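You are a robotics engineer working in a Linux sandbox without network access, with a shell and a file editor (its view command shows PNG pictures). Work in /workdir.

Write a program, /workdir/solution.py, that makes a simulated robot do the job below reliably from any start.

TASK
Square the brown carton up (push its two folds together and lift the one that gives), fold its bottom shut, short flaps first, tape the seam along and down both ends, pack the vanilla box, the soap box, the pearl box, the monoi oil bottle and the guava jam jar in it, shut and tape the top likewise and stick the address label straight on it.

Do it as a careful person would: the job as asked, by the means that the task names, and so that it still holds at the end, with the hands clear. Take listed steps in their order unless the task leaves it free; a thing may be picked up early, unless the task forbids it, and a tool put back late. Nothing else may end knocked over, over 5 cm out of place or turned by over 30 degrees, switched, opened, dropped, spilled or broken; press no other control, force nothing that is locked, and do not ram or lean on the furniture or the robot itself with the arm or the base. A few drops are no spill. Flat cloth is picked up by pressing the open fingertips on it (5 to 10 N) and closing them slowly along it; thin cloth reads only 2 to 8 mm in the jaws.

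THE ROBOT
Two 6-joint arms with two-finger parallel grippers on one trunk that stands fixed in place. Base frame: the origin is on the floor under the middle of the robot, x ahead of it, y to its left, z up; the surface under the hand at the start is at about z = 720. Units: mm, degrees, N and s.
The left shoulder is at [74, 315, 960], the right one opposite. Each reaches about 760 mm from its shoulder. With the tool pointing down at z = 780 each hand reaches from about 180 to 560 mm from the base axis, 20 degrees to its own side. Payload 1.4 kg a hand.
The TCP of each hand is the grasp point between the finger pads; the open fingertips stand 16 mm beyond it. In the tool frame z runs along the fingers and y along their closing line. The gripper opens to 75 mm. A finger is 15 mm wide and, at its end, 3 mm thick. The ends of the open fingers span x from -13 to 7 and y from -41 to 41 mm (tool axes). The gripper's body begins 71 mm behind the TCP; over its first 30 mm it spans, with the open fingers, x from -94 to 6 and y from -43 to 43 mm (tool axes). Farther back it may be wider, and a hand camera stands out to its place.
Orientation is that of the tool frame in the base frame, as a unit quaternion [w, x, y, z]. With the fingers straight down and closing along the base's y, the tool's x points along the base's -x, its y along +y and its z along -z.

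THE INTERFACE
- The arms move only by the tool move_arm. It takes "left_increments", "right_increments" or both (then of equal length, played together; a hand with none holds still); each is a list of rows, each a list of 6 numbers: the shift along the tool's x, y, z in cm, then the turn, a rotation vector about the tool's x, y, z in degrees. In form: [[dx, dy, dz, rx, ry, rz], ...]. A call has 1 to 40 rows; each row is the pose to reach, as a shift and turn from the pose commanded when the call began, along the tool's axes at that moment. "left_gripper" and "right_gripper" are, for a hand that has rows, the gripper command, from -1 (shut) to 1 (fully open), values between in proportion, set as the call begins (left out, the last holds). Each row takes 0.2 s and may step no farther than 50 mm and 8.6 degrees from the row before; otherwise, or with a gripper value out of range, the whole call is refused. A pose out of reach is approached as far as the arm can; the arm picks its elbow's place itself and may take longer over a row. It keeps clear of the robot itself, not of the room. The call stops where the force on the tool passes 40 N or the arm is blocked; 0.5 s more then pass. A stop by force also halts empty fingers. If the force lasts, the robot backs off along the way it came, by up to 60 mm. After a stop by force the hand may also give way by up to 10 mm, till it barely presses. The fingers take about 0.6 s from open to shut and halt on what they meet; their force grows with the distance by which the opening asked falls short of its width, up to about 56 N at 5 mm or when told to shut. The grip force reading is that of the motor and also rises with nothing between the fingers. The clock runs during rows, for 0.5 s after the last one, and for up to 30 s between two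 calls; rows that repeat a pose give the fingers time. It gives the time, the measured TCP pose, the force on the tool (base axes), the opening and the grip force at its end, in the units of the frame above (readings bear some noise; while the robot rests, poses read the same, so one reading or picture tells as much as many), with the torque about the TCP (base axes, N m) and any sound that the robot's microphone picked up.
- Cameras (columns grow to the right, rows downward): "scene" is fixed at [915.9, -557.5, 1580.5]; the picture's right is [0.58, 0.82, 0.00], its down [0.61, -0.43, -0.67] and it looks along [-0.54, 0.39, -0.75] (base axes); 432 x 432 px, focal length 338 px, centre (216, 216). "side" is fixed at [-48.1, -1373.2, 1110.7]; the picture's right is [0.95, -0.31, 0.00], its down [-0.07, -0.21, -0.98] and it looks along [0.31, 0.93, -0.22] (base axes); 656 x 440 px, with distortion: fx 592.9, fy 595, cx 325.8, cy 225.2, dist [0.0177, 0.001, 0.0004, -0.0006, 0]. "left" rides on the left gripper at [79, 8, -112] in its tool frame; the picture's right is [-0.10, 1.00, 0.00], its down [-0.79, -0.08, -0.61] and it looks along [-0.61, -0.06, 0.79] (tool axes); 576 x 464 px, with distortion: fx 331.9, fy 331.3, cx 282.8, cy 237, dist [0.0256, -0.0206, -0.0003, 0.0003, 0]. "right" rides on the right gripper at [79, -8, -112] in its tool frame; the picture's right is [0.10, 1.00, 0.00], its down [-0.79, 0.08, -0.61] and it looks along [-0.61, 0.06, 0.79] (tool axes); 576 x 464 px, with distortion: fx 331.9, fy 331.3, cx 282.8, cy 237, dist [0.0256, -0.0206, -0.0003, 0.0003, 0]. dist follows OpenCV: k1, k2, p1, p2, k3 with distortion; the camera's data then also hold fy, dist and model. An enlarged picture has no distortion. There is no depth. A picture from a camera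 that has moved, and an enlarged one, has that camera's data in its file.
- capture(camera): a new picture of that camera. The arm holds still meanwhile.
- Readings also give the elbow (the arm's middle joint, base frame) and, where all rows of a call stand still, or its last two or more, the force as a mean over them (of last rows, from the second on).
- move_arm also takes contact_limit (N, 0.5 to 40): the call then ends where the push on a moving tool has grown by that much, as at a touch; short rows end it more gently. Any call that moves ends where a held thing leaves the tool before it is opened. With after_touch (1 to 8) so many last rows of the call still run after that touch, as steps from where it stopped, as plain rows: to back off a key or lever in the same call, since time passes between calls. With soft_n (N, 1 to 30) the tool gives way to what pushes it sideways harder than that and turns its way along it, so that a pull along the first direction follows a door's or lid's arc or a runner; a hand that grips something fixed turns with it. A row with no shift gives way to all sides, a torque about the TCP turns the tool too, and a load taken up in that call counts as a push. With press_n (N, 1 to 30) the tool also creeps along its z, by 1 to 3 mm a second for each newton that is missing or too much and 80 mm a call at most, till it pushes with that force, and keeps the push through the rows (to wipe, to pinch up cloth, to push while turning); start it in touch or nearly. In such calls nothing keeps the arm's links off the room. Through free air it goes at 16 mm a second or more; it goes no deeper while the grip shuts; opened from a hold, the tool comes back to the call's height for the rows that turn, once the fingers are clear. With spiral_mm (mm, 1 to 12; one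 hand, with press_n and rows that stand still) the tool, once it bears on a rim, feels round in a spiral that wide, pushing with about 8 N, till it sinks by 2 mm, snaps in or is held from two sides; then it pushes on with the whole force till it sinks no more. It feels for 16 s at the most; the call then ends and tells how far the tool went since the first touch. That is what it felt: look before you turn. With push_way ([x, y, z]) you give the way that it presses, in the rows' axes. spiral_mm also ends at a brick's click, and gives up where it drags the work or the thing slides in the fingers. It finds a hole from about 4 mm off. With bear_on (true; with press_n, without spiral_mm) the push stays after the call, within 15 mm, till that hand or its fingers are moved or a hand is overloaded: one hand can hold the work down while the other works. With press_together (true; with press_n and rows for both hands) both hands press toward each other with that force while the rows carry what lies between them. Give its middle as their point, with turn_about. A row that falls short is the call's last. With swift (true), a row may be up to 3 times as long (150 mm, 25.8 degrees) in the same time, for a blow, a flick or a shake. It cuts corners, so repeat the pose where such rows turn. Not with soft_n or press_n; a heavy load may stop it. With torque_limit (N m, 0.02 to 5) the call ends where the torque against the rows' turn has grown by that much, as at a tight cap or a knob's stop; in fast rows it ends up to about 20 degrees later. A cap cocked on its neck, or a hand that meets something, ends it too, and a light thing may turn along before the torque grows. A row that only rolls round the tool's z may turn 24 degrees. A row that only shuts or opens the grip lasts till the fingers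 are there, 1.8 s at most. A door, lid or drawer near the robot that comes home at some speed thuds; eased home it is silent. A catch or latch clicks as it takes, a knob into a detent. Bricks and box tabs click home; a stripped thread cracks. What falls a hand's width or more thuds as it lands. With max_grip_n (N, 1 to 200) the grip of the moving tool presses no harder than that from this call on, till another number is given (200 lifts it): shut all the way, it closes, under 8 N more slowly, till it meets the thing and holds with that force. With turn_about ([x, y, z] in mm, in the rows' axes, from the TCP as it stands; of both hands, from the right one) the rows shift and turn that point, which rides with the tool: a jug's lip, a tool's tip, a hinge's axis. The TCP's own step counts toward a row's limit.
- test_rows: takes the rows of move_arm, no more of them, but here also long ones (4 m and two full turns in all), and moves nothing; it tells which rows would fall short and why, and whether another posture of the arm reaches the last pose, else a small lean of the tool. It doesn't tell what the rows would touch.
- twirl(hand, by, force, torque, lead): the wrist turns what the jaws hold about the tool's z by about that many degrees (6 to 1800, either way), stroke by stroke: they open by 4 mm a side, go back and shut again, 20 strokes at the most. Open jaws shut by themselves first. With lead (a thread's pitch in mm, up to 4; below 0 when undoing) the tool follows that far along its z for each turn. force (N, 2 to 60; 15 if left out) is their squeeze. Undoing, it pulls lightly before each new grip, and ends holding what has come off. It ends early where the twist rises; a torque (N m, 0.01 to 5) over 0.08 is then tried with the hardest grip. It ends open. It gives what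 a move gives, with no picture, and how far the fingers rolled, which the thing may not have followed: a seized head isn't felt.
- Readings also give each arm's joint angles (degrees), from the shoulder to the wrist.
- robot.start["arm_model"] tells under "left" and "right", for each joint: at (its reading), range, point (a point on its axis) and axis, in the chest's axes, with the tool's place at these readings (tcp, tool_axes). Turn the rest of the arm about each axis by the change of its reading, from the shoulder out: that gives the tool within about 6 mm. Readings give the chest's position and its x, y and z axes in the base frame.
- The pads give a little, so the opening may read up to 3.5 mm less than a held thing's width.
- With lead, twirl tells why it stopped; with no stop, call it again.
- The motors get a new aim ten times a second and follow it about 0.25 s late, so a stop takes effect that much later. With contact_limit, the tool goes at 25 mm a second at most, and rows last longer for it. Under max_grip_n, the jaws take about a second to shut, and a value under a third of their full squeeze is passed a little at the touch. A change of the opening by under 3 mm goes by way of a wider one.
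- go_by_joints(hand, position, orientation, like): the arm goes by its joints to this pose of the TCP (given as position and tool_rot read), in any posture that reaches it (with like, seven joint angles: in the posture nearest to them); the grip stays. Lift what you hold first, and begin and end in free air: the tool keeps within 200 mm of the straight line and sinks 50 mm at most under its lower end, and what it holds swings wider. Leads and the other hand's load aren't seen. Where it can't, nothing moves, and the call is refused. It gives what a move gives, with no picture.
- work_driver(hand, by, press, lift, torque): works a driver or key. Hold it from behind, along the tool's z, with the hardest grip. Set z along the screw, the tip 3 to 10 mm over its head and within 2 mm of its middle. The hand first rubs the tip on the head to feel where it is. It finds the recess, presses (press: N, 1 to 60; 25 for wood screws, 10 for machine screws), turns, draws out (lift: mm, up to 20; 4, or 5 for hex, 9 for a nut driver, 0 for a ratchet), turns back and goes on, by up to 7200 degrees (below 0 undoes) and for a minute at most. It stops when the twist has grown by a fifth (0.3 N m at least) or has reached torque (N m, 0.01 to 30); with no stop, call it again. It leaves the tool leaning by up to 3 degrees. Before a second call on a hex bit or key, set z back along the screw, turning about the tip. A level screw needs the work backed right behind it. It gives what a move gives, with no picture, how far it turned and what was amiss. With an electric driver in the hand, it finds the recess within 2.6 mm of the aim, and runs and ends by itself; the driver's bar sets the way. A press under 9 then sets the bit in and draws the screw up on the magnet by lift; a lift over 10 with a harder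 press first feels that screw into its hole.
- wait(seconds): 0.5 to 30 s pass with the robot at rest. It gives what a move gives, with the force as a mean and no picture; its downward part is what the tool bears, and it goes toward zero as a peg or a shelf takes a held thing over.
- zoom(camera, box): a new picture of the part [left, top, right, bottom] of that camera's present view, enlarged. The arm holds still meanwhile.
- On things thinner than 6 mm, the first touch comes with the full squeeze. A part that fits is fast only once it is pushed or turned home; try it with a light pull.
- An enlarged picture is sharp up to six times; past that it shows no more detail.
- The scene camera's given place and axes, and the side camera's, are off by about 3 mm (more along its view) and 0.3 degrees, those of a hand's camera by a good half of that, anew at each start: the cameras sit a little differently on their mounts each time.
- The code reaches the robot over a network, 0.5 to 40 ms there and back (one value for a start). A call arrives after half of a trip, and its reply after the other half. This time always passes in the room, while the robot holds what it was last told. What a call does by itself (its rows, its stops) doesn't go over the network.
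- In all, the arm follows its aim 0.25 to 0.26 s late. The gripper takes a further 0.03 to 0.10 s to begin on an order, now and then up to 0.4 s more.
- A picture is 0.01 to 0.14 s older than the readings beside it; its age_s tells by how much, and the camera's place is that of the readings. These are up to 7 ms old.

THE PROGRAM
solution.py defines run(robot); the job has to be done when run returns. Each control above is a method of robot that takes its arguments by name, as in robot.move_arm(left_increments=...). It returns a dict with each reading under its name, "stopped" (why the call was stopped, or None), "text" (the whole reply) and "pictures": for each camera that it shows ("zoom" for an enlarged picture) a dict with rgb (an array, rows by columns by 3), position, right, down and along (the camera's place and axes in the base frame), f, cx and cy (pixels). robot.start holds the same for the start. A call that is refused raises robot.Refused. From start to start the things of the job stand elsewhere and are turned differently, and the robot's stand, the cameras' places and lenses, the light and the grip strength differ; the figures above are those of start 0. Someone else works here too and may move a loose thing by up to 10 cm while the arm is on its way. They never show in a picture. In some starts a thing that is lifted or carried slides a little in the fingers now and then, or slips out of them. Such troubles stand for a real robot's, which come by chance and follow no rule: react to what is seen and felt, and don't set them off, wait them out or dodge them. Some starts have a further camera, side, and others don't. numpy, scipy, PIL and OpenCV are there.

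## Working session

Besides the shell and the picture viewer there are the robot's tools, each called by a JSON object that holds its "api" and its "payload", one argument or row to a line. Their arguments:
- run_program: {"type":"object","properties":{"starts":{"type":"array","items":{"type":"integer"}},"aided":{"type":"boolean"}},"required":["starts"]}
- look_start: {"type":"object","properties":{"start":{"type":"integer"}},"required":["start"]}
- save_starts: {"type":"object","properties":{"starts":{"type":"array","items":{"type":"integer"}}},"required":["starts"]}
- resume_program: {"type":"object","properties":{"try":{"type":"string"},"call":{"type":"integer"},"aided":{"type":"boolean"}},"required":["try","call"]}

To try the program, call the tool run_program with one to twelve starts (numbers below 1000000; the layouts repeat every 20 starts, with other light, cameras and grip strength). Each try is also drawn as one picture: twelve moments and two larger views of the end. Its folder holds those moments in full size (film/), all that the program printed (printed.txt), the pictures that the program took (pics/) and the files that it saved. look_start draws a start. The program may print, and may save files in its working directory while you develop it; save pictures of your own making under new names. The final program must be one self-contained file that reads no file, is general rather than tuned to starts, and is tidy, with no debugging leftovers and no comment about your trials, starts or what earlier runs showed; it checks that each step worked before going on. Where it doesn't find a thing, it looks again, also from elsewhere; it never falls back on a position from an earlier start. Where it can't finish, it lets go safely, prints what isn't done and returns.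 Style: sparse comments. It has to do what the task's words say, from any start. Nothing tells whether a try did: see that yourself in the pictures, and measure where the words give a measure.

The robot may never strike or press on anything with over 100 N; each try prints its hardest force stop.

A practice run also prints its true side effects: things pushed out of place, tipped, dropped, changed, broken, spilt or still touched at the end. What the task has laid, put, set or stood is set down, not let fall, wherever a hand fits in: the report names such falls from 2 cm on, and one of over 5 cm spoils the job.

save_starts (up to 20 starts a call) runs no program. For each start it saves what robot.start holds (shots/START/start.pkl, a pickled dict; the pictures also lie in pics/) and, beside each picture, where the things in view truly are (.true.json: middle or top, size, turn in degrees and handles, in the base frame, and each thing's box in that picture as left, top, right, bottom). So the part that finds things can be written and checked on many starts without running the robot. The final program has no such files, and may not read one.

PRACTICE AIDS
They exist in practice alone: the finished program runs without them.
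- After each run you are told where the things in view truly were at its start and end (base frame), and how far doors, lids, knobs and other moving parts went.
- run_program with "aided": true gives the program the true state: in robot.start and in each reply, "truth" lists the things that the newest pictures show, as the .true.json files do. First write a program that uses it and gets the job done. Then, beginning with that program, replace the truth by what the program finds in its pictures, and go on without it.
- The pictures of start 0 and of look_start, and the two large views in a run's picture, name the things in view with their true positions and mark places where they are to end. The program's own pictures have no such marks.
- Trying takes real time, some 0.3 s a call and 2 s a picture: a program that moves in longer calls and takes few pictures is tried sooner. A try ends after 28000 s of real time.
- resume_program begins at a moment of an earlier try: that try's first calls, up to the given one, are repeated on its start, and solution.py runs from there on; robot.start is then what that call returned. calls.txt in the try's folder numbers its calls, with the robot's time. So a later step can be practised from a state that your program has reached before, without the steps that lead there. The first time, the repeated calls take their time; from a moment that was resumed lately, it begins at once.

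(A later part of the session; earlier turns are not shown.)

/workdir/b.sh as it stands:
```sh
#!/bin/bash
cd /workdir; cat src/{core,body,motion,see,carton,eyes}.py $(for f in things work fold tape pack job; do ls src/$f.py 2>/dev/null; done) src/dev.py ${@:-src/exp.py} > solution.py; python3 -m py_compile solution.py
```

```bash
cd /workdir && cat src/see.py src/carton.py src/eyes.py
```

```text
# Seeing

def band(x, low, high, soft):
    return np.clip(np.minimum(x - low, high - x) / soft + 0.5, 0, 1)


COLOURS = {  # hue, saturation, value
    "table": ((95, 195), (0.11, 0.7), (0.1, 0.85)),
    "card": ((19, 49), (0.25, 0.8), (0.1, 0.93)),
    "tape": ((12, 36), (0.58, 2), (0.15, 2)),
    "blue": ((203, 238), (0.42, 2), (0.16, 2)),
    "pink": ((290, 372), (0.1, 0.65), (0.3, 2)),
    "yellow": ((38, 68), (0.35, 2), (0.3, 2)),
    "gold": ((26, 66), (0.3, 2), (0.15, 2)),
    "warm": ((340, 430), (0.4, 2), (0.08, 2)),
    "red": ((345, 378), (0.55, 2), (0.14, 2)),
    "white": ((-99, 999), (-1, 0.24), (0.6, 2)),
    "dark": ((-99, 999), (-1, 2), (-1, 0.2)),
}


class View:
    """A picture without distortion, with its camera's place and a mask of what the robot hides."""

    def __init__(self, picture, name):
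        self.name = name
        self.rgb = np.ascontiguousarray(picture["rgb"][..., :3])
        self.f = vec(picture["f"], picture.get("fy", picture["f"]))
        self.c = vec(picture["cx"], picture["cy"]) - 0.5
        if picture.get("dist") is not None:
            K = np.array([[self.f[0], 0, self.c[0]], [0, self.f[1], self.c[1]], [0, 0, 1]])
            self.rgb = cv2.undistort(self.rgb, K, np.array(picture["dist"], float))
        self.p = np.array(picture["position"], float)
        self.R = Rotation.from_matrix(np.column_stack([picture[k] for k in ("right", "down", "along")])).as_matrix()
        self.size = vec(*self.rgb.shape[1::-1])
        self.clear = np.zeros(self.rgb.shape[:2], np.uint8)
        self.clear[4:-4, 4:-4] = 1
        self.maps = {}

    def project(self, points, pose=None):
        p, R = pose or (self.p, self.R)
        d = (points - p) @ R
        return d[..., :2] / np.maximum(d[..., 2:], 1) * self.f + self.c

    def ray(self, uv):
        return unit(np.concatenate([(uv - self.c) / self.f, np.ones_like(uv[..., :1])], -1) @ self.R.T)

    def on_level(self, uv, z):
        ray = self.ray(np.asarray(uv, float))
        return self.p + ray * (z - self.p[2]) / np.minimum(ray[..., 2:], -0.02)

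    def scale(self, point):
        """Pixels to the millimetre."""
        return self.f[0] / max((point - self.p) @ self.R[:, 2], 1)

    def outline(self, points):
        return cv2.convexHull(np.int32(np.clip(self.project(points), -3000, 3000)))

    def hide(self, points, rim=0):
        if ((points - self.p) @ self.R[:, 2]).max() > 5:
            cv2.fillConvexPoly(self.clear, self.outline(points), 0)
            if rim:
                cv2.polylines(self.clear, [self.outline(points)], True, 0, 2 * rim)

    def hide_balls(self, balls):
        depth = (balls[:, :3] - self.p) @ self.R[:, 2]
        for uv, r, d in zip(self.project(balls[:, :3]), balls[:, 3] + 9, depth):
            if d > r and abs(uv).max() < 3000:
                cv2.circle(self.clear, (int(uv[0]), int(uv[1])), int(1.1 * self.f[0] * r / d), 0, -1)

    def colour(self, name):
        return colour(cv2.GaussianBlur(self.rgb, (0, 0), 0.8), name)

    def soft(self, name, blur):
        """A blurred map of a colour, and beside it the mask."""
        if (name, blur) not in self.maps:
            self.maps[name, blur] = np.dstack([cv2.GaussianBlur(self.colour(name), (0, 0), blur), np.float32(self.clear)])
        return self.maps[name, blur]

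    def at(self, image, points):
        uv = np.rint(self.project(points)).astype(int)
        return image[np.clip(uv[..., 1], 0, len(image) - 1), np.clip(uv[..., 0], 0, image.shape[1] - 1)]


def colour(rgb, name):
    if name == "other":
        return 1 - colour(rgb, "table")
    h, s, v = np.moveaxis(cv2.cvtColor(np.float32(rgb) / 255, cv2.COLOR_RGB2HSV), -1, 0)
    hue, saturation, value = COLOURS[name]
    h = np.where(h + 360 < hue[1] + 10, h + 360, h) if 360 < hue[1] < 500 else h
    return band(h, *hue, 8) * band(s, *saturation, 0.08) * band(v, *value, 0.06)


def climb(score, centre, span, step, rounds=4):
    """The best place on a grid, then on finer grids about it. score takes rows of parameters."""
    centre, step = np.array(centre, float), np.array(step, float)
    counts = np.ceil(np.divide(span, step))
    for _ in range(rounds):
        grid = centre + np.array(list(itertools.product(*(np.arange(-n, n + 1) for n in counts)))) * step
        values = np.concatenate([score(grid[k:k + 2000]) for k in range(0, len(grid), 2000)])
        centre = grid[values > values.max() - 0.002].mean(0) if counts.max() <= 2 else grid[values.argmax()]
        counts, step = np.minimum(counts, 2), step / 2
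    return centre, values.max()


def stood(points, places):
    """Points of a thing, for rows of x, y and turn."""
    return np.einsum("nij,mj->nmi", rz(places[:, 2]), points) + (places * [1, 1, 0])[:, None]


def cast(blocks, origin, rays):
    """Distance along each ray to the first block, and the normal there."""
    centre, R, half = (np.array(part) for part in zip(*blocks))
    o = np.einsum("bi,bij->bj", origin - centre, R)
    d = np.einsum("ni,bij->nbj", rays, R) + 1e-9
    near, far = (-np.sign(d) * half - o) / d, (np.sign(d) * half - o) / d
    t = np.where((near.max(-1) < far.min(-1)) & (near.max(-1) > 0), near.max(-1), 1e5)
    rows, first = np.arange(len(rays)), t.argmin(1)
    face = near[rows, first].argmax(-1)
    return t[rows, first], R[first, :, face] * -np.sign(d[rows, first, face])[:, None]


class Edges:
    """Points on the edges of some blocks that a view shows, and where the picture has them."""

    def __init__(self, view, blocks, only=None, spacing=11):
        self.view = view
        index, local, along, outward = [], [], [], []
        for n, (centre, R, half) in enumerate(blocks):
            eye = (view.p - centre) @ R
            for k, si, sj in itertools.product(range(3), (-1, 1), (-1, 1)) if only is None or n in only else ():
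                i, j = (k + 1) % 3, (k + 2) % 3
                if half[k] > 10 and (si * eye[i] > half[i]) != (sj * eye[j] > half[j]):
                    points = np.zeros((int(2 * half[k] / spacing), 3))
                    points[:, i], points[:, j], points[:, k] = si * half[i], sj * half[j], np.linspace(6 - half[k], half[k] - 6, len(points))
                    local.append(points)
                    index += [n] * len(points)
                    along += [R[:, k]] * len(points)
                    outward += [si * R[:, i] + sj * R[:, j]] * len(points)
        self.index, self.local, along = np.array(index), np.vstack(local), np.array(along)
        points = self.points(blocks)
        distance = np.linalg.norm(points - view.p, axis=1)
        out = unit(np.cross(along, points - view.p))
        out *= np.sign((out * outward).sum(1))[:, None]
        rays = [unit(points + k * out - view.p) for k in (-5, 0.4, 5)]
        (t0, n0), (t1, _), (t2, n2) = (cast(blocks, view.p, r) for r in rays)
        outer = (t2 > 1e4) & (t1 > 1e4)
        crease = (t0 < 1e4) & (t2 < 1e4) & (((n0 * n2).sum(1) < 0.8) | (abs(((rays[2] * t2[:, None] - rays[0] * t0[:, None]) * n0).sum(1)) > 7))
        uv = view.project(points)
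        tangent = view.project(points + along) - uv
        normal = unit(np.column_stack([-tangent[:, 1], tangent[:, 0]]))
        normal *= np.sign(((view.project(points + out) - uv) * normal).sum(1))[:, None]
        keep = (t1 > distance - 4) & (outer | crease) & (view.at(view.clear, points) > 0) & ((points - view.p) @ view.R[:, 2] > 40)
        self.index, self.local, self.uv, self.normal, self.outer = (a[keep] for a in (self.index, self.local, uv, normal, outer))
        self.step = np.linalg.norm(tangent[keep], axis=1)

    def points(self, blocks):
        centre, R = stack([block[:2] for block in blocks])
        return centre[self.index] + np.einsum("nij,nj->ni", R[self.index], self.local)

    def match(self, reach):
        """Looks along each normal for the step from cardboard to something else, or between two faces."""
        self.weight = self.found = self.offset = np.zeros(len(self.uv))
        if not len(self.uv):
            return self
        s = np.arange(-int(reach) - 5, int(reach) + 6, dtype=float)
        line = self.uv[:, None] + s[:, None] * self.normal[:, None]
        beside = (self.normal[:, ::-1] * [1, -1] * self.step[:, None])[:, None]
        rgb = np.mean([cv2.remap(self.view.rgb, np.float32(line + k * beside), None, cv2.INTER_LINEAR) for k in (-4, -2, 0, 2, 4)], 0)
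        clear = cv2.remap(self.view.clear, np.float32(line), None, cv2.INTER_NEAREST)
        slope = np.linalg.norm(gaussian_filter1d(rgb, 0.9, axis=1, order=1), axis=2)[:, 4:-4]
        contrast = slope / (gaussian_filter1d(rgb.max(2), 2, axis=1)[:, 4:-4] + 25)
        card = colour(rgb, "card")
        inside, outside = (card[:, :-8] + card[:, 2:-6]) / 2, (card[:, 8:] + card[:, 6:-2]) / 2
        kind = np.where(self.outer[:, None], inside * (1 - 0.85 * outside), 0.5 * np.maximum(inside, outside) * (reach < 8))
        peak = (slope >= np.roll(slope, 1, 1)) & (slope > np.roll(slope, -1, 1))
        strength = (contrast ** 2 / (contrast ** 2 + 0.04 ** 2) * kind * peak * clear[:, :-8] * clear[:, 8:])[:, 1:-1]
        rows, k = np.arange(len(strength)), (strength * np.exp(-(s[5:-5] / reach) ** 2)).argmax(1)
        a, b, c = (slope[rows, k + i] for i in range(3))
        self.offset = s[k + 5] + np.clip(0.5 * (a - c) / (a - 2 * b + c - 1e-9), -0.5, 0.5)
        self.weight = strength[rows, k]
        self.found = (self.uv * self.normal).sum(1) + self.offset
        return self

    def miss(self, blocks, pose=None):
        return (self.view.project(self.points(blocks), pose) * self.normal).sum(1) - self.found

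    def hits(self, within):
        return (self.weight > 0.15) & (abs(self.offset) < within)


def solve(miss, weight, x, origin, spread, soft, rounds=3):
    """Robust least squares with a prior; gives the parameters and their information matrix."""
    x = np.array(x, float)
    for _ in range(rounds):
        r = miss(x)
        J = np.column_stack([(miss(x + 0.02 * e) - r) / 0.02 for e in np.eye(len(x))])
        w = weight / (soft ** 2 + r ** 2)
        H = J.T @ (w[:, None] * J)
        x -= np.linalg.solve(H + np.diag(spread ** -2.0), J.T @ (w * r) + (x - origin) / spread ** 2)
    return x, H


def nudged(pose, by):
    return pose[0] + by[:3], from_rotvec(by[3:]) @ pose[1]


def difference(a, b):
    return np.r_[a[0] - b[0], rotvec(a[1] @ b[1].T)]


# The carton

LENGTH, WIDTH, HEIGHT, FLAP, CARD = 240.0, 170.0, 111.0, 85.5, 3.5
HALF_A, HALF_B, LID = 121.7, 87.0, 57.5
LYING = np.array([[0, 0, 1], [1, 0, 0], [0, 1, 0]], float)


class Carton:
    """Its place (x, y, turn), the way it stands, the angle of its walls and those of its flaps.

    Lying, the place is that of the wall on the table. Standing, the turn is that of the seam. The walls are
    numbered right, far, left, near; flaps[0] are at the upper (or far) end, flaps[1] at the other.
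    """

    def __init__(self, place, stance="lying", walls=2.0):
        self.place, self.stance, self.walls = np.array(place, float), stance, walls
        self.flaps = np.zeros((2, 4))

    @property
    def yaw(self):
        return self.place[2]

    @property
    def centre(self):
        return vec(*self.place[:2], TABLE + {"lying": WIDTH / 2 + CARD, "legs": HEIGHT / 2 + FLAP, "upright": LID}[self.stance])

    def at(self, a=0.0, b=0.0, c=0.0):
        return self.centre + rz(self.yaw) @ vec(a, b, c)

    def floor(self, a, b, height):
        return self.at(a, b, TABLE + height - self.centre[2])

    def top(self, a, b, height):
        return self.at(a, b, LID + height)

    def outward(self, k):
        return rz(self.yaw + 90 * (k - 1)) @ X

    def on_flap(self, k, angle, reach, along=0.0):
        """A point in an upper flap folded by this angle, so far from its crease, and its outer normal."""
        out, t = self.outward(k), np.radians(angle)
        half, high = (HALF_A, HEIGHT / 2 - CARD) if k % 2 else (HALF_B, HEIGHT / 2)
        point = self.centre + half * out + high * Z + reach * (np.cos(t) * Z - np.sin(t) * out) + along * np.cross(Z, out)
        return point, np.cos(t) * out + np.sin(t) * Z

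    def facing(self, yaw):
        """The same standing carton, with its seam reckoned the way nearer to yaw."""
        half_turns = round((yaw - self.yaw) / 180)
        return self.moved(self.place + 180 * half_turns * Z, flaps=np.roll(self.flaps, 2 * half_turns, 1))

    def moved(self, place=None, **changes):
        twin = Carton(self.place if place is None else place, self.stance, self.walls)
        twin.flaps = self.flaps.copy()
        twin.__dict__.update(changes)
        return twin

    def blocks(self):
        """The four walls, then the flaps of each end."""
        slant = rz(180 - self.walls) @ X * WIDTH
        ring = vec(-LENGTH / 2, -WIDTH / 2, 0) + np.array([0 * X, LENGTH * X, LENGTH * X + slant, slant])
        walls, flaps = [], ([], [])
        for k in range(4):
            edge = ring[(k + 1) % 4] - ring[k]
            R = rz(heading(edge))
            middle, half, high = ring[k] + edge / 2 - R[:, 1] * CARD / 2, np.linalg.norm(edge) / 2, HEIGHT / 2 - CARD * (k % 2)
            walls.append((middle, R, vec(half, CARD / 2, high)))
            for end, up in enumerate((1, -1)):
                Rf = R @ rx(-up * self.flaps[end, k])
                flaps[end].append((middle + up * (high * Z + Rf[:, 2] * FLAP / 2), Rf, vec(half - CARD, CARD / 2, FLAP / 2)))
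        R = rz(self.yaw) @ (LYING if self.stance == "lying" else np.eye(3))
        return [(self.centre + R @ c, R @ Rb, half) for c, Rb, half in walls + flaps[0] + flaps[1]]

    def bulk(self):
        """One block round all of it."""
        points = np.vstack([corners(block) for block in self.blocks()]) @ rz(self.yaw)
        return rz(self.yaw) @ (points.min(0) + points.max(0)) / 2, rz(self.yaw), np.ptp(points, axis=0) / 2


def rough_carton(views, carton, span):
    """The place at which the carton's panels best cover what has its colour."""
    blocks = carton.moved((0, 0, 0)).blocks()
    grid = np.array(list(itertools.product((-1, -0.35, 0.35, 1), (0,), (-1, 1))))
    points = np.vstack([c + (grid * (half - 5)) @ R.T for c, R, half in blocks])
    maps = [cv2.GaussianBlur((1.4 * v.colour("card") - 0.4 - 0.6 * v.colour("table")) * v.clear, (0, 0), 1.5) for v in views]

    def score(places):
        moved = stood(points, places)
        away = ((places - carton.place) / np.multiply(span, 2)) ** 2
        return sum(v.at(m, moved).mean(1) for v, m in zip(views, maps)) - 0.1 * away.sum(1)

    return carton.moved(climb(score, carton.place, span, (14, 14, 6), 3)[0])


def fit_carton(views, carton, loose, reaches=(16, 9, 5, 3)):
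    """Fits its place and its angles to the edges; loose is how far the walls, the upper and the lower flaps may be off.

    Also gives the share of its outline that was found, and how uncertain its place is.
    """
    x = origin = np.r_[carton.place, carton.walls, carton.flaps.ravel()]
    spread = np.r_[20, 20, 8, loose[0], np.repeat(loose[1:], 4)]
    only = range(8) if carton.stance == "upright" else None

    def shape(x):
        return carton.moved(x[:3], walls=x[3], flaps=x[4:].reshape(2, 4))

    for reach in reaches:
        blocks = shape(x).blocks()
        edges = [Edges(v, blocks, only).match(max(2.5, reach * v.scale(carton.centre))) for v in views]
        unit_mm = [1 / max(v.scale(carton.centre), 0.6) for v in views]

        def miss(x):
            blocks = shape(x).blocks()
            return np.concatenate([e.miss(blocks) * mm for e, mm in zip(edges, unit_mm)])

        x, H = solve(miss, np.concatenate([e.weight for e in edges]), x, origin, spread, max(reach / 3, 1.2), 2)
    blocks = shape(x).blocks()
    edges = [Edges(v, blocks, only).match(5) for v in views]
    hits = np.concatenate([e.hits(max(2, 3.5 * e.view.scale(carton.centre)))[e.outer] for e in edges])
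    doubt = np.sqrt(np.diag(np.linalg.inv(H + np.diag(spread ** -2.0)))[:3]) * [1, 1, 2]
    return shape(x), hits.sum() / max(len(hits), 1), doubt.max()


# Cameras and calibration

HAND_SHAPES = (np.array([(7, 0, 16), (-13, 0, 16), (7, 3, 16), (-13, 3, 16), (7, 10, -20), (7, 0, -62), (7, 28, -62), (-60, 0, -35),
                         (-60, 14, -35), (-100, 0, -55), (-100, 28, -62)], float), corners((vec(-44, 0, -80), np.eye(3), vec(54, 46, 20))))
CAL_SPREAD = vec(0.5, 0.5, 0.5, 2.2, 0.9, 1.4, 12, 12, 12, 0.5, 0.7, 1.7, 1.7, 1.7, 0.2, 0.2, 0.2)


def camera_pose(side, q, lag, mount, cal):
    p, R = true_pose(side, q, lag, cal)
    return p + R @ (mount[0] + cal[11:14]), R @ from_rotvec(cal[14:]) @ mount[1]


class Looker(Mover):
    def __init__(self, robot):
        super().__init__(robot)
        self.scene = View(robot.start["pictures"]["scene"], "scene")
        self.scene_error = np.zeros(6)
        self.mount = {}
        for side in SIGN:
            view, (p, R) = View(robot.start["pictures"][side], side), pose_of(robot.start, side)
            self.mount[side] = R.T @ (view.p - p), R.T @ view.R

    def masked(self, view):
        for side, arm in self.arm.items():
            if side == view.name:
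                p, R = arm.pose
                for shape in (HAND_SHAPES[0] + arm.width / 2 * Y, (HAND_SHAPES[0] + arm.width / 2 * Y) * [1, -1, 1], HAND_SHAPES[1]):
                    view.hide(p + shape @ R.T, 9)
                view.hide_balls(placed(arm.held, p, R))
            else:
                view.hide_balls(arm.balls())
        return view

    def zoom(self, point, radius):
        """An enlarged picture of the scene camera, about that point."""
        whole = self.scene
        half = np.clip(radius * whole.scale(point), whole.size[1] / 12, whole.size[1] / 2) * whole.size / whole.size[1]
        middle = np.clip(whole.project(point), half, whole.size - half)
        box = [int(round(v)) for v in (*(middle - half), *(middle + half))]
        view = View(self.robot.zoom(camera="scene", box=box)["pictures"]["zoom"], "scene")
        view.p, view.R = nudged((view.p, view.R), self.scene_error)
        return self.masked(view)

    def shoot(self, side):
        arm = self.arm[side]
        view = View(self.robot.capture(camera=side)["pictures"][side], side)
        view.state = arm.q, arm.lag, self.mount[side]
        view.p, view.R = camera_pose(side, *view.state, arm.cal)
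        return self.masked(view)

    def facing(self, side, point, R, distance):
        """The pose with these axes from which the hand's camera has the point just above the fingers."""
        offset, axes = self.mount[side]
        return point - R @ (offset + distance * unit(axes @ vec(0, -0.3, 1))), R

    def lookout(self, side, point, distance, turn=0, pitch=5):
        way = heading(point - base(side)) + turn

        def pose(extra, lean, far):
            return self.facing(side, point, down(way + extra, pitch + lean), distance + far)

        def score(*option):
            return self.room({side: [pose(*option)]}, 75, (), True)

        return pose(*self.choose(score, (0, -20, 20, -40, 40, -65, 65), (0, -12, 12, 25, -25), (0, -40, 50, 100, 160), enough=45,
                                 cost=lambda extra, lean, far: 0.1 * abs(extra) + 0.2 * abs(lean) + 0.05 * abs(far))[0])

    def look(self, side, point, distance=300, turn=0, pitch=5):
        self.arrive({side: self.lookout(side, point, distance, turn, pitch)}, 75)
        return self.shoot(side)


def locate_camera(view, carton):
    """Puts the camera where the carton's edges say; gives the information on its pose, or None."""
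    blocks, pose, x = carton.blocks(), (view.p, view.R), np.zeros(6)
    hand = view.name in SIGN
    for reach in (60, 40, 24, 14, 8, 4, 3, 3) if hand else (12, 6, 4, 3, 3):
        edges = Edges(view, blocks, spacing=8).match(reach)
        if len(edges.uv) < 40:
            return None
        x, H = solve(lambda x: edges.miss(blocks, nudged(pose, x)), edges.weight, x, np.zeros(6),
                     vec(9, 9, 9, 3, 3, 3) / (1 if hand else 3), max(reach / 3, 1.0))
        view.p, view.R = nudged(pose, x)
    return H if edges.hits(1.5)[edges.outer].mean() > 0.5 else None


def calibrate(sightings, carton):
    """Fits both arms, the scene camera and the carton's place to where each picture of it was truly taken from."""
    noise = np.diag(vec(0.9, 0.9, 0.9, 0.17, 0.17, 0.17) ** 2)
    whiten = [np.linalg.cholesky(np.linalg.inv(np.linalg.inv(H + 1e-6 * np.eye(6)) + noise * (view.name in SIGN))).T
              for view, _, H in sightings]
    spread = np.r_[CAL_SPREAD, CAL_SPREAD, 3.5, 3.5, 3.5, 0.3, 0.3, 0.3, 30, 30, 5]
    rest = {side: joints(side, vec(350, 270 * s, 800), down())[0] for side, s in SIGN.items()}

    def miss(x):
        cal, turn, out = {"left": x[:17], "right": x[17:34]}, rz(x[42]), []
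        for (view, given, _), W in zip(sightings, whiten):
            model = camera_pose(view.name, *view.state, cal[view.name]) if view.name in SIGN else nudged(given, x[34:40])
            seen = carton.centre + vec(*x[40:42], 0) + turn @ (view.p - carton.centre), turn @ view.R
            out.append(W @ difference(model, seen))
        return np.concatenate(out + [(true_pose(side, q, 0, cal[side])[0] - forward(side, q)[0]) / 2 for side, q in rest.items()])

    x = np.zeros(43)
    for soft in (30, 8, 3):
        x, _ = solve(miss, np.full(len(miss(x)), soft ** 2), x, np.zeros(43), spread, soft, 2)
    return {"left": x[:17], "right": x[17:34]}, x[34:40], carton.moved(carton.place + x[40:])
```

```bash
cd /workdir && cat src/things.py src/work.py src/dev.py src/exp.py tools/common.py tools/fake.py tools/m.py
```

```text
# The loose things

def slab(size, centre):
    return corners((vec(*centre), np.eye(3), vec(*size) / 2))


def drum(radius, low, high, x=0.0, y=0.0):
    ring = rz(np.arange(0, 360, 22.5)) @ X * radius * 1.012 + vec(x, y, 0)
    return np.vstack([ring + z * Z for z in {low, high}])


class Kind:
    """What a thing looks like, as convex parts of one colour each, and the blocks that it fills; z = 0 is its foot."""

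    def __init__(self, parts, solids, period):
        self.parts, self.solids, self.period = parts, solids, period
        self.size = vec(*solids[0][0])

    def blocks(self, place, level=TABLE):
        return [(vec(*place[:2], level) + rz(place[2]) @ centre, rz(place[2]), vec(*size) / 2) for size, centre in self.solids]


def packet(shade, size):
    solid = size, (0, 0, size[2] / 2)
    return Kind([(shade, slab((*size[:2], 0), (0, 0, size[2]))), ("other", slab(*solid))], [solid], 90 if size[0] == size[1] else 180)


HANDLE = (133, 22, 32), (-86.5, -17, 29)
KINDS = {
    "vanilla box": packet("white", (130, 36, 26)),
    "soap box": packet("pink", (72, 46, 28)),
    "pearl box": packet("dark", (52, 52, 35)),
    "monoi oil bottle": Kind([("yellow", drum(13.5, 61, 78)), ("yellow", drum(13.5, 78, 78)), ("other", np.vstack([drum(18, 3, 48), drum(13.5, 78, 78)]))],
                             [((36, 36, 78), (0, 0, 39))], 0),
    "guava jam jar": Kind([("gold", drum(19, 48, 66)), ("warm", np.vstack([drum(23, 4, 38), drum(19, 66, 66)])), ("red", drum(23, 4, 40))],
                          [((46, 46, 66), (0, 0, 33))], 0),
    "label": Kind([("white", slab((98, 76, 0), (-8, 0, 75))), ("blue", slab((16, 76, 0), (49, 0, 75)))],
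                  [((140, 116, 74), (26, 0, 37)), ((114, 76, 2), (0, 0, 75))], 360),
    "tape gun": Kind([("blue", drum(37, 53, 53, 37.5, 8.5)), ("blue", slab(*HANDLE)), ("tape", drum(54, 5, 53, 37.5, 8.5))],
                     [HANDLE, ((100, 100, 58), (37.5, 8.5, 29)), ((70, 60, 54), (120, -33, 27))], 360),
}
GOODS = list(KINDS)[:5]
COMPASS = (rz(np.arange(7, 360, 15)) @ X)[:, :2]


def contrast(view, shade, points, reach):
    """How well the outline of a convex part has its colour within and not without: the sum and what of it is seen."""
    uv = view.project(points)
    ring = np.take_along_axis(uv, (uv @ COMPASS.T).argmax(1)[..., None], 1)
    edge = np.roll(ring, -1, 1) - ring
    length = np.linalg.norm(edge, axis=2)
    out = unit(edge[..., ::-1] * [1, -1])[:, :, None] * reach
    line = ring[:, :, None] + edge[:, :, None] * np.linspace(0.1, 0.9, 5)[:, None]
    image = view.soft(shade, 0.5 * reach)
    inner, outer = (cv2.remap(image, np.float32(line + k * out).reshape(len(uv), -1, 2), None, cv2.INTER_LINEAR) for k in (-1, 1))
    seen = inner[..., 1] * outer[..., 1] * np.repeat(length / (5 * length.sum(1, keepdims=True) + 1e-9), 5, 1)
    return ((inner[..., 0] - outer[..., 0]) * seen).sum(1), seen.sum(1)


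def likeness(views, parts, stand, reach):
    """For each trial pose, how well all parts show in all views; stand puts a part's points there."""
    total, seen = 0, 0.5
    for shade, points in parts:
        points = stand(points)
        for view in views:
            scale = view.scale(points.reshape(-1, 3).mean(0))
            value, share = contrast(view, shade, points, np.clip(round(2 * reach * scale) / 2, 1.5, 14))
            total, seen = total + value, seen + share
    return total / np.maximum(seen, 0.8 * len(parts))


def find(views, name, around, span, level=TABLE):
    """The best place (x, y, turn) for a thing within span of around, and how well it fits there."""
    kind = KINDS[name]
    around, span = vec(*around), np.minimum(span, (1e3, 1e3, kind.period / 2))
    shade, points = kind.parts[0]
    middle = points[points[:, 2] > points[:, 2].max() - 1].mean(0) + level * Z
    probes = middle + 0.6 * (points[points[:, 2] > points[:, 2].max() - 1] + level * Z - middle)
    steps = [np.arange(-np.floor(s / d), np.floor(s / d) + 1) * d for s, d in zip(span, (7, 7, 8 if kind.size[0] > 60 else 15))]
    grid = around + np.stack(np.meshgrid(*steps), -1).reshape(-1, 3)
    spots = stood(probes[::max(len(probes) // 4, 1)], grid)
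    filled = np.max([v.at(v.soft(shade, 2).prod(-1), spots).mean(1) for v in views], 0)
    grid = grid[np.argsort(-filled)[:min((filled > 0.3).sum(), 4000)]]
    views = [v for v in views if len(grid) and v.at(v.clear, stood(middle[None], grid)).any()]
    if not views:
        return around, 0.0

    def score(reach):
        return lambda places: likeness(views, kind.parts, lambda points: stood(points + level * Z, places), reach)

    place = grid[score(5)(grid).argmax()]
    turn = 3 * (kind.period > 0)
    place = climb(score(3), place, (4, 4, 2 * turn), (2, 2, 3), 1)[0]
    place = climb(score(1.5), place, (2, 2, turn), (1, 1, 1.5), 3)[0]
    return place, score(2.5)(place[None])[0]


def table_edge(view):
    """The x of the table's near edge."""
    line = np.arange(-450, 450, 12.0)[:, None] * Y + TABLE * Z
    table = view.colour("table")

    def score(places):
        within, without = (stood(line + k * X, places) for k in (6, -6))
        return ((view.at(table, within) - view.at(table, without)) * view.at(view.clear, without)).mean(1)

    return climb(score, (290, 0, 0), (190, 0, 0), (4, 1, 1), 2)[0][0]


def poster_foot(views, guess):
    """The place of the line on which the poster stands."""
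    line = np.arange(-150, 151, 10.0)[:, None] * Y + TABLE * Z
    whites = [v.colour("white") * v.clear for v in views]
    greens = [v.colour("table") * v.clear for v in views]

    def score(places):
        sheet, before = stood(line + vec(3, 0, 6), places), stood(line - 7 * X, places)
        return sum((v.at(white, sheet) * v.at(green, before)).mean(1) for v, white, green in zip(views, whites, greens))

    place, value = climb(score, guess, (70, 0, 14), (5, 1, 2), 2)
    return place if value > 0.4 else guess - 25 * X


def poster_blocks(foot):
    """The leaning poster, and the shelf and what else stands behind it."""
    R, p = rz(foot[2]) @ ry(24), vec(*foot[:2], TABLE)
    return [(p + R @ vec(40, 0, 170), R, vec(40, 255, 170)), (p + vec(330, 0, 300), np.eye(3), vec(180, 900, 300))]


# Keeping track of the carton and the things

FOUND = 0.33
STATIONS = ((340, 0, 0), (330, -55, 28), (330, 45, 20), (430, -25, -10), (300, 40, -10), (380, -30, 38), (260, -80, 10))
RIM = np.vstack([beads(a, b, 6)[::2] for a, b in zip(*(np.roll([(-118, -83, 0), (118, -83, 0), (118, 83, 0), (-118, 83, 0)], k, 0) for k in (0, 1)))])


def offset(a, b, period=360):
    """How far two places are apart, a degree counting as 2 mm."""
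    return max(np.linalg.norm((a - b)[:2]), 2 * abs(wrap(a[2] - b[2], period)) if period else 0)


class Bench(Looker):
    def __init__(self, robot):
        super().__init__(robot)
        self.carton = self.edge = None
        self.places = {}

    def note_carton(self, carton):
        self.carton = carton
        self.blocks["carton"] = [carton.bulk()]

    def note(self, name, place):
        self.places[name] = place
        self.blocks[name] = KINDS[name].blocks(place)

    def free(self, carton, edge=True):
        """How far a standing carton is from the other things and, with a little overhang, from the table's edge."""
        balls = np.vstack([placed(RIM, carton.floor(0, 0, height), rz(carton.yaw)) for height in (15, 60)])
        return min(self.distance(balls, ("carton",)), balls[:, 0].min() - self.edge + 45 if edge else 100)

    def match_carton(self, views, guess, loose, span=(130, 130, 36)):
        """The carton in these views, or None."""
        best = fit_carton(views, guess, loose)
        if best[1] < 0.7:
            best = max(best, fit_carton(views, rough_carton(views, guess, span), loose), key=lambda fit: fit[1])
        return best[0] if best[1] > 0.55 and best[2] < 1.5 else None

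    def see_carton(self, *hands, loose=(1.5, 6, 4), stay=False):
        """Finds the carton anew, if need be from elsewhere; tells how far it was from where it was thought to be."""
        guess = self.carton
        loose = (0.2, 0.2, 0.2) if guess.walls < 5 else loose
        middle = guess.bulk()[0]
        views = [self.zoom(middle, 290)] + [self.shoot(side) for side in hands]
        carton, went = self.match_carton(views, guess, loose), 0
        for turn in () if stay else (0, 35, -35):
            if carton is None:
                views = [self.look(side, middle, 430, turn, 10) for side in SIGN]
                self.home()
                carton, went = self.match_carton(views + [self.zoom(middle, 350)], guess, loose), 100
        if carton is None:
            if stay:
                return 0
            raise Trouble("the carton is not to be found")
        self.note_carton(carton)
        return max(offset(carton.place, guess.place), went)

    def approach(self, plan, width=0, **options):
        """Takes the hands to the poses that the plan gives first, till the carton is still where the plan had it."""
        for _ in range(4):
            goals, choice = plan()
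            self.arrive(goals, width)
            if self.see_carton(*goals, **options) < 18:
                return choice
        raise Trouble("the carton does not stay in its place")

    def search(self, side, names, around, span, views):
        """Notes where these things are, and looks from elsewhere for those that the views don't show."""
        stations = [(dx, turn) for turn in (0, 40, -40) for dx in (-0.45, 0.45)]
        names = list(names)
        while True:
            for name in list(names):
                place, quality = find(views, name, around, (*span, 180))
                twins = [n for n in self.places if n != name and n in self.blocks and offset(self.places[n], place, 0) < 28]
                if quality > FOUND and not twins:
                    self.note(name, place)
                    names.remove(name)
            if not names:
                return
            if not stations:
                raise Trouble("not to be found: " + ", ".join(names))
            dx, turn = stations.pop(0)
            views = views[-1:] + [self.look(side, vec(around[0] + dx * span[0], around[1], TABLE + 30), 380, turn, 0)]

    def see_thing(self, side, name):
        """Looks for a thing from where the hand is; tells how far it was from where it was thought to be."""
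        guess, view = self.places[name], self.shoot(side)
        place, quality = find([view], name, guess, (21, 21, 16))
        if quality > FOUND + 0.1:
            self.note(name, place)
            return offset(place, guess, KINDS[name].period)
        self.search(side, [name], guess, (150, 150), [view, self.zoom(vec(*guess[:2], TABLE + 30), 220)])
        return max(offset(self.places[name], guess, KINDS[name].period), apart(self.arm[side].pose, camera_pose(side, *view.state[:2], (0 * X, np.eye(3)), self.arm[side].cal))[0])

    def calibrate_arms(self):
        """Looks at the flat carton from several sides with each hand, which shows how far the readings are off."""
        for _ in range(3):
            middle = self.carton.floor(0, -85, 10)
            self.scene_error = np.zeros(6)
            views = [self.zoom(middle, 290)]
            for side, s in SIGN.items():
                views += [self.look(side, middle + 70 * s * Y * (turn < 0), far, s * turn, pitch) for far, turn, pitch in STATIONS]
                self.home(side)
            moved = self.see_carton()
            sightings = [(view, (view.p, view.R), locate_camera(view, self.carton)) for view in views]
            sightings = [sighting for sighting in sightings if sighting[2] is not None]
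            if moved < 18 and all(sum(view.name == side for view, _, _ in sightings) >= 4 for side in SIGN):
                cal, self.scene_error, carton = calibrate(sightings, self.carton)
                self.note_carton(carton)
                for side, arm in self.arm.items():
                    q = arm.motor(*arm.aim)
                    arm.cal = cal[side]
                    arm.aim = true_pose(side, q, 0, arm.cal)
                return [view for view, _, _ in sightings]
        raise Trouble("the hands' cameras do not show the carton clearly")

    def survey(self):
        self.blocks["unknown"] = [(vec(500, 0, TABLE + 40), np.eye(3), vec(400, 700, 42))]
        self.home()
        whole = self.zoom(vec(450, 0, TABLE), 3000)
        self.edge = table_edge(whole)
        self.note_carton(rough_carton([whole], Carton((self.edge + 170, 70, 0)), (110, 220, 36)))
        foot = vec(self.edge + 390, self.carton.floor(0, -60, 0)[1], 0)
        self.blocks["poster"] = poster_blocks(foot - 25 * X)
        self.see_carton()
        self.blocks["poster"] = poster_blocks(poster_foot(self.calibrate_arms(), foot))
        for side, names, across in (("left", ["label", "guava jam jar", "monoi oil bottle", "soap box", "pearl box"], 370),
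                                    ("right", ["tape gun", "vanilla box"], -400)):
            around = vec(self.edge + 210, foot[1] + across, 0)
            views = [self.look(side, around + vec(dx, 0, TABLE + 30), 400, 0, -5) for dx in (-100, 70)]
            self.home(side)
            self.search(side, names, around, (220, 260), [self.zoom(around + (TABLE + 30) * Z, 300)] + views)
        del self.blocks["unknown"]


import time, pickle, sys, zlib, traceback
np.set_printoptions(precision=1, suppress=True, linewidth=220)
LOG = open('log.txt', 'w')
def log(*a): print(*a, file=LOG, flush=True)
STD = ('position','tool_rot','wrist_force','moment','gripper_width','finger_force','joint angles','elbow','chest','clock','allow a turn','mean force','stops so far')
TRUTH = {}
NOW = {'clock': 0, 'n': 0, 'truth': [], 'shot': 0, 'ang': {}}
VIEWS = []
def I(v): return ','.join('%d' % round(x) for x in np.ravel(v))
class Counted:
    def __init__(self, robot): self.r = robot; self.see(robot.start)
    def see(self, r):
        NOW['clock'] = r.get('clock', NOW['clock'])
        if 'truth' in r: NOW['truth'] = r['truth']
        for t in r.get('truth', []): TRUTH[t['name']] = dict(t, n=NOW['n'])
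    def __getattr__(self, k):
        a = getattr(self.r, k)
        if k in ('start', 'Refused'): return a
        def f(*x, **kw):
            NOW['n'] += 1
            r = a(*x, **kw); self.see(r)
            e = [l for l in r['text'].split('\n') if l and not any(k in l.split(':')[0] for k in STD)]
            if e and k not in ('zoom', 'capture'): log('  !', r['clock'], [x[:160] for x in e])
            return r
        return f
def keep(name, obj):
    open(name + '.pkz', 'wb').write(zlib.compress(pickle.dumps(obj), 1))
def plain(v): return dict(v.__dict__, maps={})
def changes():
    out = []
    for t in sorted(NOW['truth'], key=lambda t: t['name']):
        w = t['name'].split()
        if w[0] == 'brown' and len(w) > 2: n, v, tol = ''.join(x[0] for x in w[2:]), vec(t.get('now', 0)), 1.5
        elif 'centre' in t: n, v, tol = w[0][:4], vec(*t['centre'], t['yaw'], t['tilt']), 2.5
        else: continue
        if n not in ('lw', 'bw') and (n not in NOW['ang'] or abs(NOW['ang'][n] - v).max() > tol): NOW['ang'][n] = v; out.append(n + '=' + I(v))
    return ' '.join(out)
def hook(cls, name, after):
    old = getattr(cls, name)
    def new(self, *a, **k):
        r = old(self, *a, **k); after(self, r, a, k); return r
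    setattr(cls, name, new)
def caller():
    return '/'.join(f.name for f in traceback.extract_stack()[:-1] if f.name not in ('new', 'go', 'caller', '<lambda>', 'run', 'play', '<listcomp>', '<module>', 'moved_', 'chose_', 'saw_', 'shot_'))[-34:]
def moved_(g, r, a, k):
    log('m%d t%d' % (NOW['n'], NOW['clock']), caller(), *['%s e%s F%s w%d' % (s[0], I(m.pose[0] - m.aim[0]), I(m.force), m.width) for s, m in g.arm.items() if s in k], changes())
def shot_(g, r, a, k):
    NOW['shot'] += 1; r.id = NOW['shot']
    keep('v%03d' % r.id, (plain(r), dict(TRUTH), g.carton and g.carton.__dict__, dict(g.places), NOW['n'], caller()))
def chose_(g, r, a, k):
    if 'lookout' not in caller() and caller().count('choose') == 0: log('  choose', caller(), [I(x) if not isinstance(x, str) else x for x in r[0]], '%.0f' % r[1])
def saw_(g, r, a, k):
    c = g.carton; log('  SAW v%d' % NOW['shot'], c.stance, c.place, 'w%.0f' % c.walls, I(c.flaps[0]), I(c.flaps[1]), 'off %.0f' % r, changes())
hook(Mover, 'move', moved_); hook(Looker, 'zoom', shot_); hook(Looker, 'shoot', shot_); hook(Mover, 'choose', chose_); hook(Bench, 'see_carton', saw_)
def _spy(name, fmt):
    old = globals()[name]
    def new(*a, **k):
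        r = old(*a, **k); log('  ' + name, fmt(r, a)); return r
    globals()[name] = new
_spy('fit_carton', lambda r, a: 'share %.2f doubt %.1f' % r[1:])
_spy('find', lambda r, a: '%s %s %.2f v%s' % (a[1], r[0], r[1], [getattr(v, 'id', 0) for v in a[0]]))
def play(cls, robot, steps, resume=None):
    """steps: names of methods (or (name, args)); resume: (run, index) goes on after that many steps."""
    first = 0
    if resume:
        state, NOW_, T = pickle.loads(zlib.decompress(open('/workdir/runs/%s/ck%02d.pkz' % resume, 'rb').read()))
        NOW.update(NOW_); TRUTH.update(T); first = resume[1]
        g = cls.__new__(cls); g.__dict__.update(state); g.robot = Counted(robot); g.take(robot.start)
    else: g = cls(Counted(robot))
    try:
        for k, step in list(enumerate(steps))[first:]:
            name, *args = step if isinstance(step, tuple) else (step,)
            t = time.process_time(); log('== %d %s' % (k, name))
            name(g) if callable(name) else getattr(g, name)(*args)
            keep('ck%02d' % (k + 1), ({a: b for a, b in g.__dict__.items() if a != 'robot'}, NOW, TRUTH))
            log('== ck%02d call %d t%d cpu %.0f' % (k + 1, NOW['n'], NOW['clock'], time.process_time() - t))
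    except Exception:
        log(traceback.format_exc()[-900:]); print(traceback.format_exc()[-200:])
    return g
def run(robot):
    g=play(Bench,robot,['survey'])
    log(g.edge,g.blocks['poster'][0][0],g.places,g.left.cal,g.right.cal,g.scene_error)
import pickle,json,glob,sys,os,zlib,time
for _f in 'core body motion see carton eyes things work fold tape pack job'.split():
    if os.path.exists(f'/workdir/src/{_f}.py'): exec(compile(open(f'/workdir/src/{_f}.py').read(),_f+'.py','exec'))
np.set_printoptions(precision=1,suppress=True,linewidth=200)
def start(s): return pickle.load(open(f'/workdir/shots/{s}/start.pkl','rb'))
def truth(s):
    T={}
    for c in ['scene','left','right','side']:
        f=f'/workdir/shots/{s}/pics/000_{c}.true.json'
        if os.path.exists(f):
            for t in json.load(open(f))['things']: T.setdefault(t['name'],t)
    return T
def flat(T):
    if 'brown carton' in T: t=T['brown carton'];return vec(*t['centre'][:2],t['yaw']+90)
    t=T['brown carton back wall'];a=t['axis'];yaw=np.degrees(np.arctan2(-a[1],-a[0]))
    return vec(*(vec(*t['centre'])+rz(yaw)@vec(0,170,-10))[:2],yaw)
def load(f): return pickle.loads(zlib.decompress(open(f,'rb').read()))
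def asview(d):
    v=View.__new__(View);v.__dict__.update(d);v.maps={};return v
def montage(ims,cols,w,f='/workdir/view/a.png'):
    ims=[cv2.resize(i,(w,int(i.shape[0]*w/i.shape[1])),interpolation=cv2.INTER_AREA if w<i.shape[1] else cv2.INTER_CUBIC) for i in ims];rows=[]
    for i in range(0,len(ims),cols):
        r=ims[i:i+cols];h=max(a.shape[0] for a in r)
        rows.append(np.hstack([np.pad(a,((0,h-a.shape[0]),(0,0),(0,0))) for a in r]+[np.zeros((h,w,3),np.uint8)]*(cols-len(r))))
    cv2.imwrite(f,np.vstack(rows))
def draw(v,blocks=None,text='',only=None):
    im=v.rgb[:,:,::-1].copy();im[v.clear==0]=im[v.clear==0]*.6+[70,0,70]
    if blocks is not None:
        e=Edges(v,blocks,only).match(5)
        for u,o,h in zip(e.uv,e.outer,e.hits(2.5)): cv2.circle(im,(int(u[0]*8),int(u[1]*8)),12,((0,255,0) if h else (0,0,255)) if o else ((255,255,0) if h else (255,0,255)),-1,cv2.LINE_AA,3)
    cv2.putText(im,text,(4,22),0,.7,(0,255,255),2);return im
GUNS={0:(424,-371,10),1:(374,-421,10),5:(435,-401,17)}
def trueplace(T,name):
    t=T.get({'label':'address label','tape gun':'blue tape gun'}.get(name,name))
    return None if t is None else vec(*t['centre'][:2],t['yaw']+90*(name=='label'))
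def drawthing(im,v,name,place,col=(0,255,255)):
    for sh,pts in KINDS[name].parts: cv2.polylines(im,[cv2.convexHull(np.int32(8*v.project(stood(pts+TABLE*Z,place[None])[0])))],True,col,1,cv2.LINE_AA,3)
"""Kinematic stand-in for the robot; the pictures are blank."""
class Fake:
    class Refused(Exception): pass
    def __init__(s,n):
        s.start=start(n);s.pose={k:pose_of(s.start,k) for k in SIGN};s.w={k:75 for k in SIGN};s.t=0;s.n=0;s.trace=[];s.hold={k:0 for k in SIGN}
    def reply(s):
        r=dict(text='',stopped=None,clock=s.t);s.n+=1
        for k,(p,R) in s.pose.items():
            x,y,z,w=Rotation.from_matrix(R).as_quat();r.update({k+'_position':p,k+'_tool_rot':[w,x,y,z],k+'_gripper_width':max(s.w[k],s.hold[k]),k+'_wrist_force':[0,0,0]})
        return r
    def wait(s,seconds): s.t+=seconds;return s.reply()
    def move_arm(s,**a):
        for k in SIGN:
            if k+'_increments' in a:
                rows=np.array(a[k+'_increments']);p,R=s.pose[k];s.pose[k]=p+R@rows[-1,:3]*10,R@from_rotvec(rows[-1,3:])
                assert len(rows)<=40
                if k+'_gripper' in a: s.w[k]=(a[k+'_gripper']+1)*37.5
        s.t+=.2*len(rows)+.5;return s.reply()
    def capture(s,camera): s.t+=0;return dict(pictures={camera:s.start['pictures'][camera]})
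    def zoom(s,camera,box): return dict(pictures={'zoom':s.start['pictures'][camera]})
#!/usr/bin/env python3
"""montage: m.py RUN(or 'last') pattern cols width [slice]"""
import sys,glob,cv2,numpy as np,os
run=sys.argv[1]
run=sorted(glob.glob('/workdir/runs/*'))[-1] if run=='last' else sorted(glob.glob(f'/workdir/runs/{run}*'))[-1]
fs=[]
for pat in sys.argv[2].split(','): fs+=sorted(glob.glob(f'{run}/{pat}'))
fs=[f for f in fs if f.endswith(('.png','.jpg'))]
cols=int(sys.argv[3]);w=int(sys.argv[4])
if len(sys.argv)>5: fs=eval('fs['+sys.argv[5]+']') if ':' in sys.argv[5] else [fs[i] for i in eval('['+sys.argv[5]+']')]
ims=[]
if not fs: cv2.imwrite("/workdir/view/a.png",np.zeros((8,8,3),np.uint8));sys.exit("no pictures")
for f in fs:
    im=cv2.imread(f);h=int(im.shape[0]*w/im.shape[1])
    im=cv2.resize(im,(w,h),interpolation=cv2.INTER_AREA if w<im.shape[1] else cv2.INTER_CUBIC)
    cv2.putText(im,os.path.basename(f)[:-4],(3,14),0,0.45,(0,255,255),1);ims.append(im)
rows=[]
for i in range(0,len(ims),cols):
    r=ims[i:i+cols];h=max(a.shape[0] for a in r)
    r=[np.pad(a,((0,h-a.shape[0]),(0,0),(0,0))) for a in r]+[np.zeros((h,w,3),np.uint8)]*(cols-len(r))
    rows.append(np.hstack(r))
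cv2.imwrite('/workdir/view/a.png',np.vstack(rows));print(run,len(fs),np.vstack(rows).shape)
```

```bash
cd /workdir && ./b.sh && echo ok
```

```text
ok
```

{"api": "run_program", "payload": {
  "starts": [0],
  "aided": true
}}

```text
start 0: the program ran to its end; ended at 79 s after 48 calls; force stops 0; side effects: none; picture: runs/044_start0/film.png
truly, at the start (base frame, mm): brown carton middle [405.0, 35.0, 722.0], turned -90.0 degrees; vanilla box middle [488.0, -574.0, 733.0], turned 179.0 degrees; brown carton inside top [355.0, 35.0, 808.0], turned -90.0 degrees; soap box middle [349.0, 301.0, 734.0], turned -39.0 degrees; pearl box middle [313.0, 402.0, 737.0], turned 36.0 degrees; monoi oil bottle middle [242.0, 315.0, 759.0], turned 64.0 degrees; guava jam jar middle [444.0, 419.0, 753.0], turned -56.0 degrees; address label middle [565.0, 295.0, 795.0], turned -90.0 degrees; brown carton back bottom flap middle [306.0, -135.0, 732.0], turned to 0.0 degrees (shut 90.0, open 0.0); brown carton front bottom flap middle [306.0, 35.0, 722.0], turned to 0.0 degrees (shut 90.0, open 0.0); brown carton right bottom flap middle [310.0, -170.0, 725.0], turned to -0.0 degrees (shut 90.0, open 0.0); brown carton left bottom flap middle [310.0, 70.0, 729.0], turned to 0.0 degrees (shut 90.0, open 0.0); brown carton back wall middle [405.0, -135.0, 732.0], turned to 178.0 degrees (shut 90.0, open 0.0); brown carton right wall middle [405.0, -170.0, 725.0], turned to 2.0 degrees (shut 90.0, open 0.0); brown carton left wall middle [405.0, 70.0, 729.0], turned to 2.0 degrees (shut 90.0, open 0.0); brown carton back top flap middle [504.0, -135.0, 732.0], turned to 0.0 degrees (shut 90.0, open 0.0)
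truly, at the end (base frame, mm): brown carton middle [405.0, 35.0, 722.0], turned -90.0 degrees; vanilla box middle [488.0, -574.0, 733.0], turned 179.0 degrees; brown carton inside top [355.0, 35.0, 808.0], turned -90.0 degrees; soap box middle [349.0, 301.0, 734.0], turned -39.0 degrees; pearl box middle [313.0, 402.0, 737.0], turned 36.0 degrees; monoi oil bottle middle [242.0, 315.0, 759.0], turned 64.0 degrees; guava jam jar middle [444.0, 419.0, 753.0], turned -56.0 degrees; address label middle [565.0, 295.0, 795.0], turned -90.0 degrees; blue tape gun middle [424.0, -371.0, 749.0], turned 10.0 degrees; brown carton right bottom flap middle [310.0, -170.0, 725.0], turned to -0.0 degrees (shut 90.0, open 0.0); brown carton back bottom flap middle [306.0, -135.0, 732.0], turned to 0.0 degrees (shut 90.0, open 0.0)
truly, parts that move: brown carton back bottom flap turns from 90 (shut) to 0 (open) degrees: 0 at the start, 0 to 0 on the way, 0 at the end; brown carton front bottom flap turns from 90 (shut) to 0 (open) degrees: 0 at the start, 0 to 0 on the way, 0 at the end; brown carton right bottom flap turns from 90 (shut) to 0 (open) degrees: -0 at the start, -0 to -0 on the way, -0 at the end; brown carton left bottom flap turns from 90 (shut) to 0 (open) degrees: 0 at the start, 0 to 0 on the way, 0 at the end; brown carton back wall turns from 90 (shut) to 0 (open) degrees: 178 at the start, 178 to 178 on the way, 178 at the end; brown carton right wall turns from 90 (shut) to 0 (open) degrees: 2 at the start, 2 to 2 on the way, 2 at the end; brown carton left wall turns from 90 (shut) to 0 (open) degrees: 2 at the start, 2 to 2 on the way, 2 at the end; brown carton back top flap turns from 90 (shut) to 0 (open) degrees: 0 at the start, 0 to 0 on the way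, 0 at the end
.compress(pickle.dumps(obj), 1))
                                                  ~~~~~~~~~~~~^^^^^
_pickle.PicklingError: Can't pickle <class '<run_path>.Arm'>: import of module '<run_path>' failed
```

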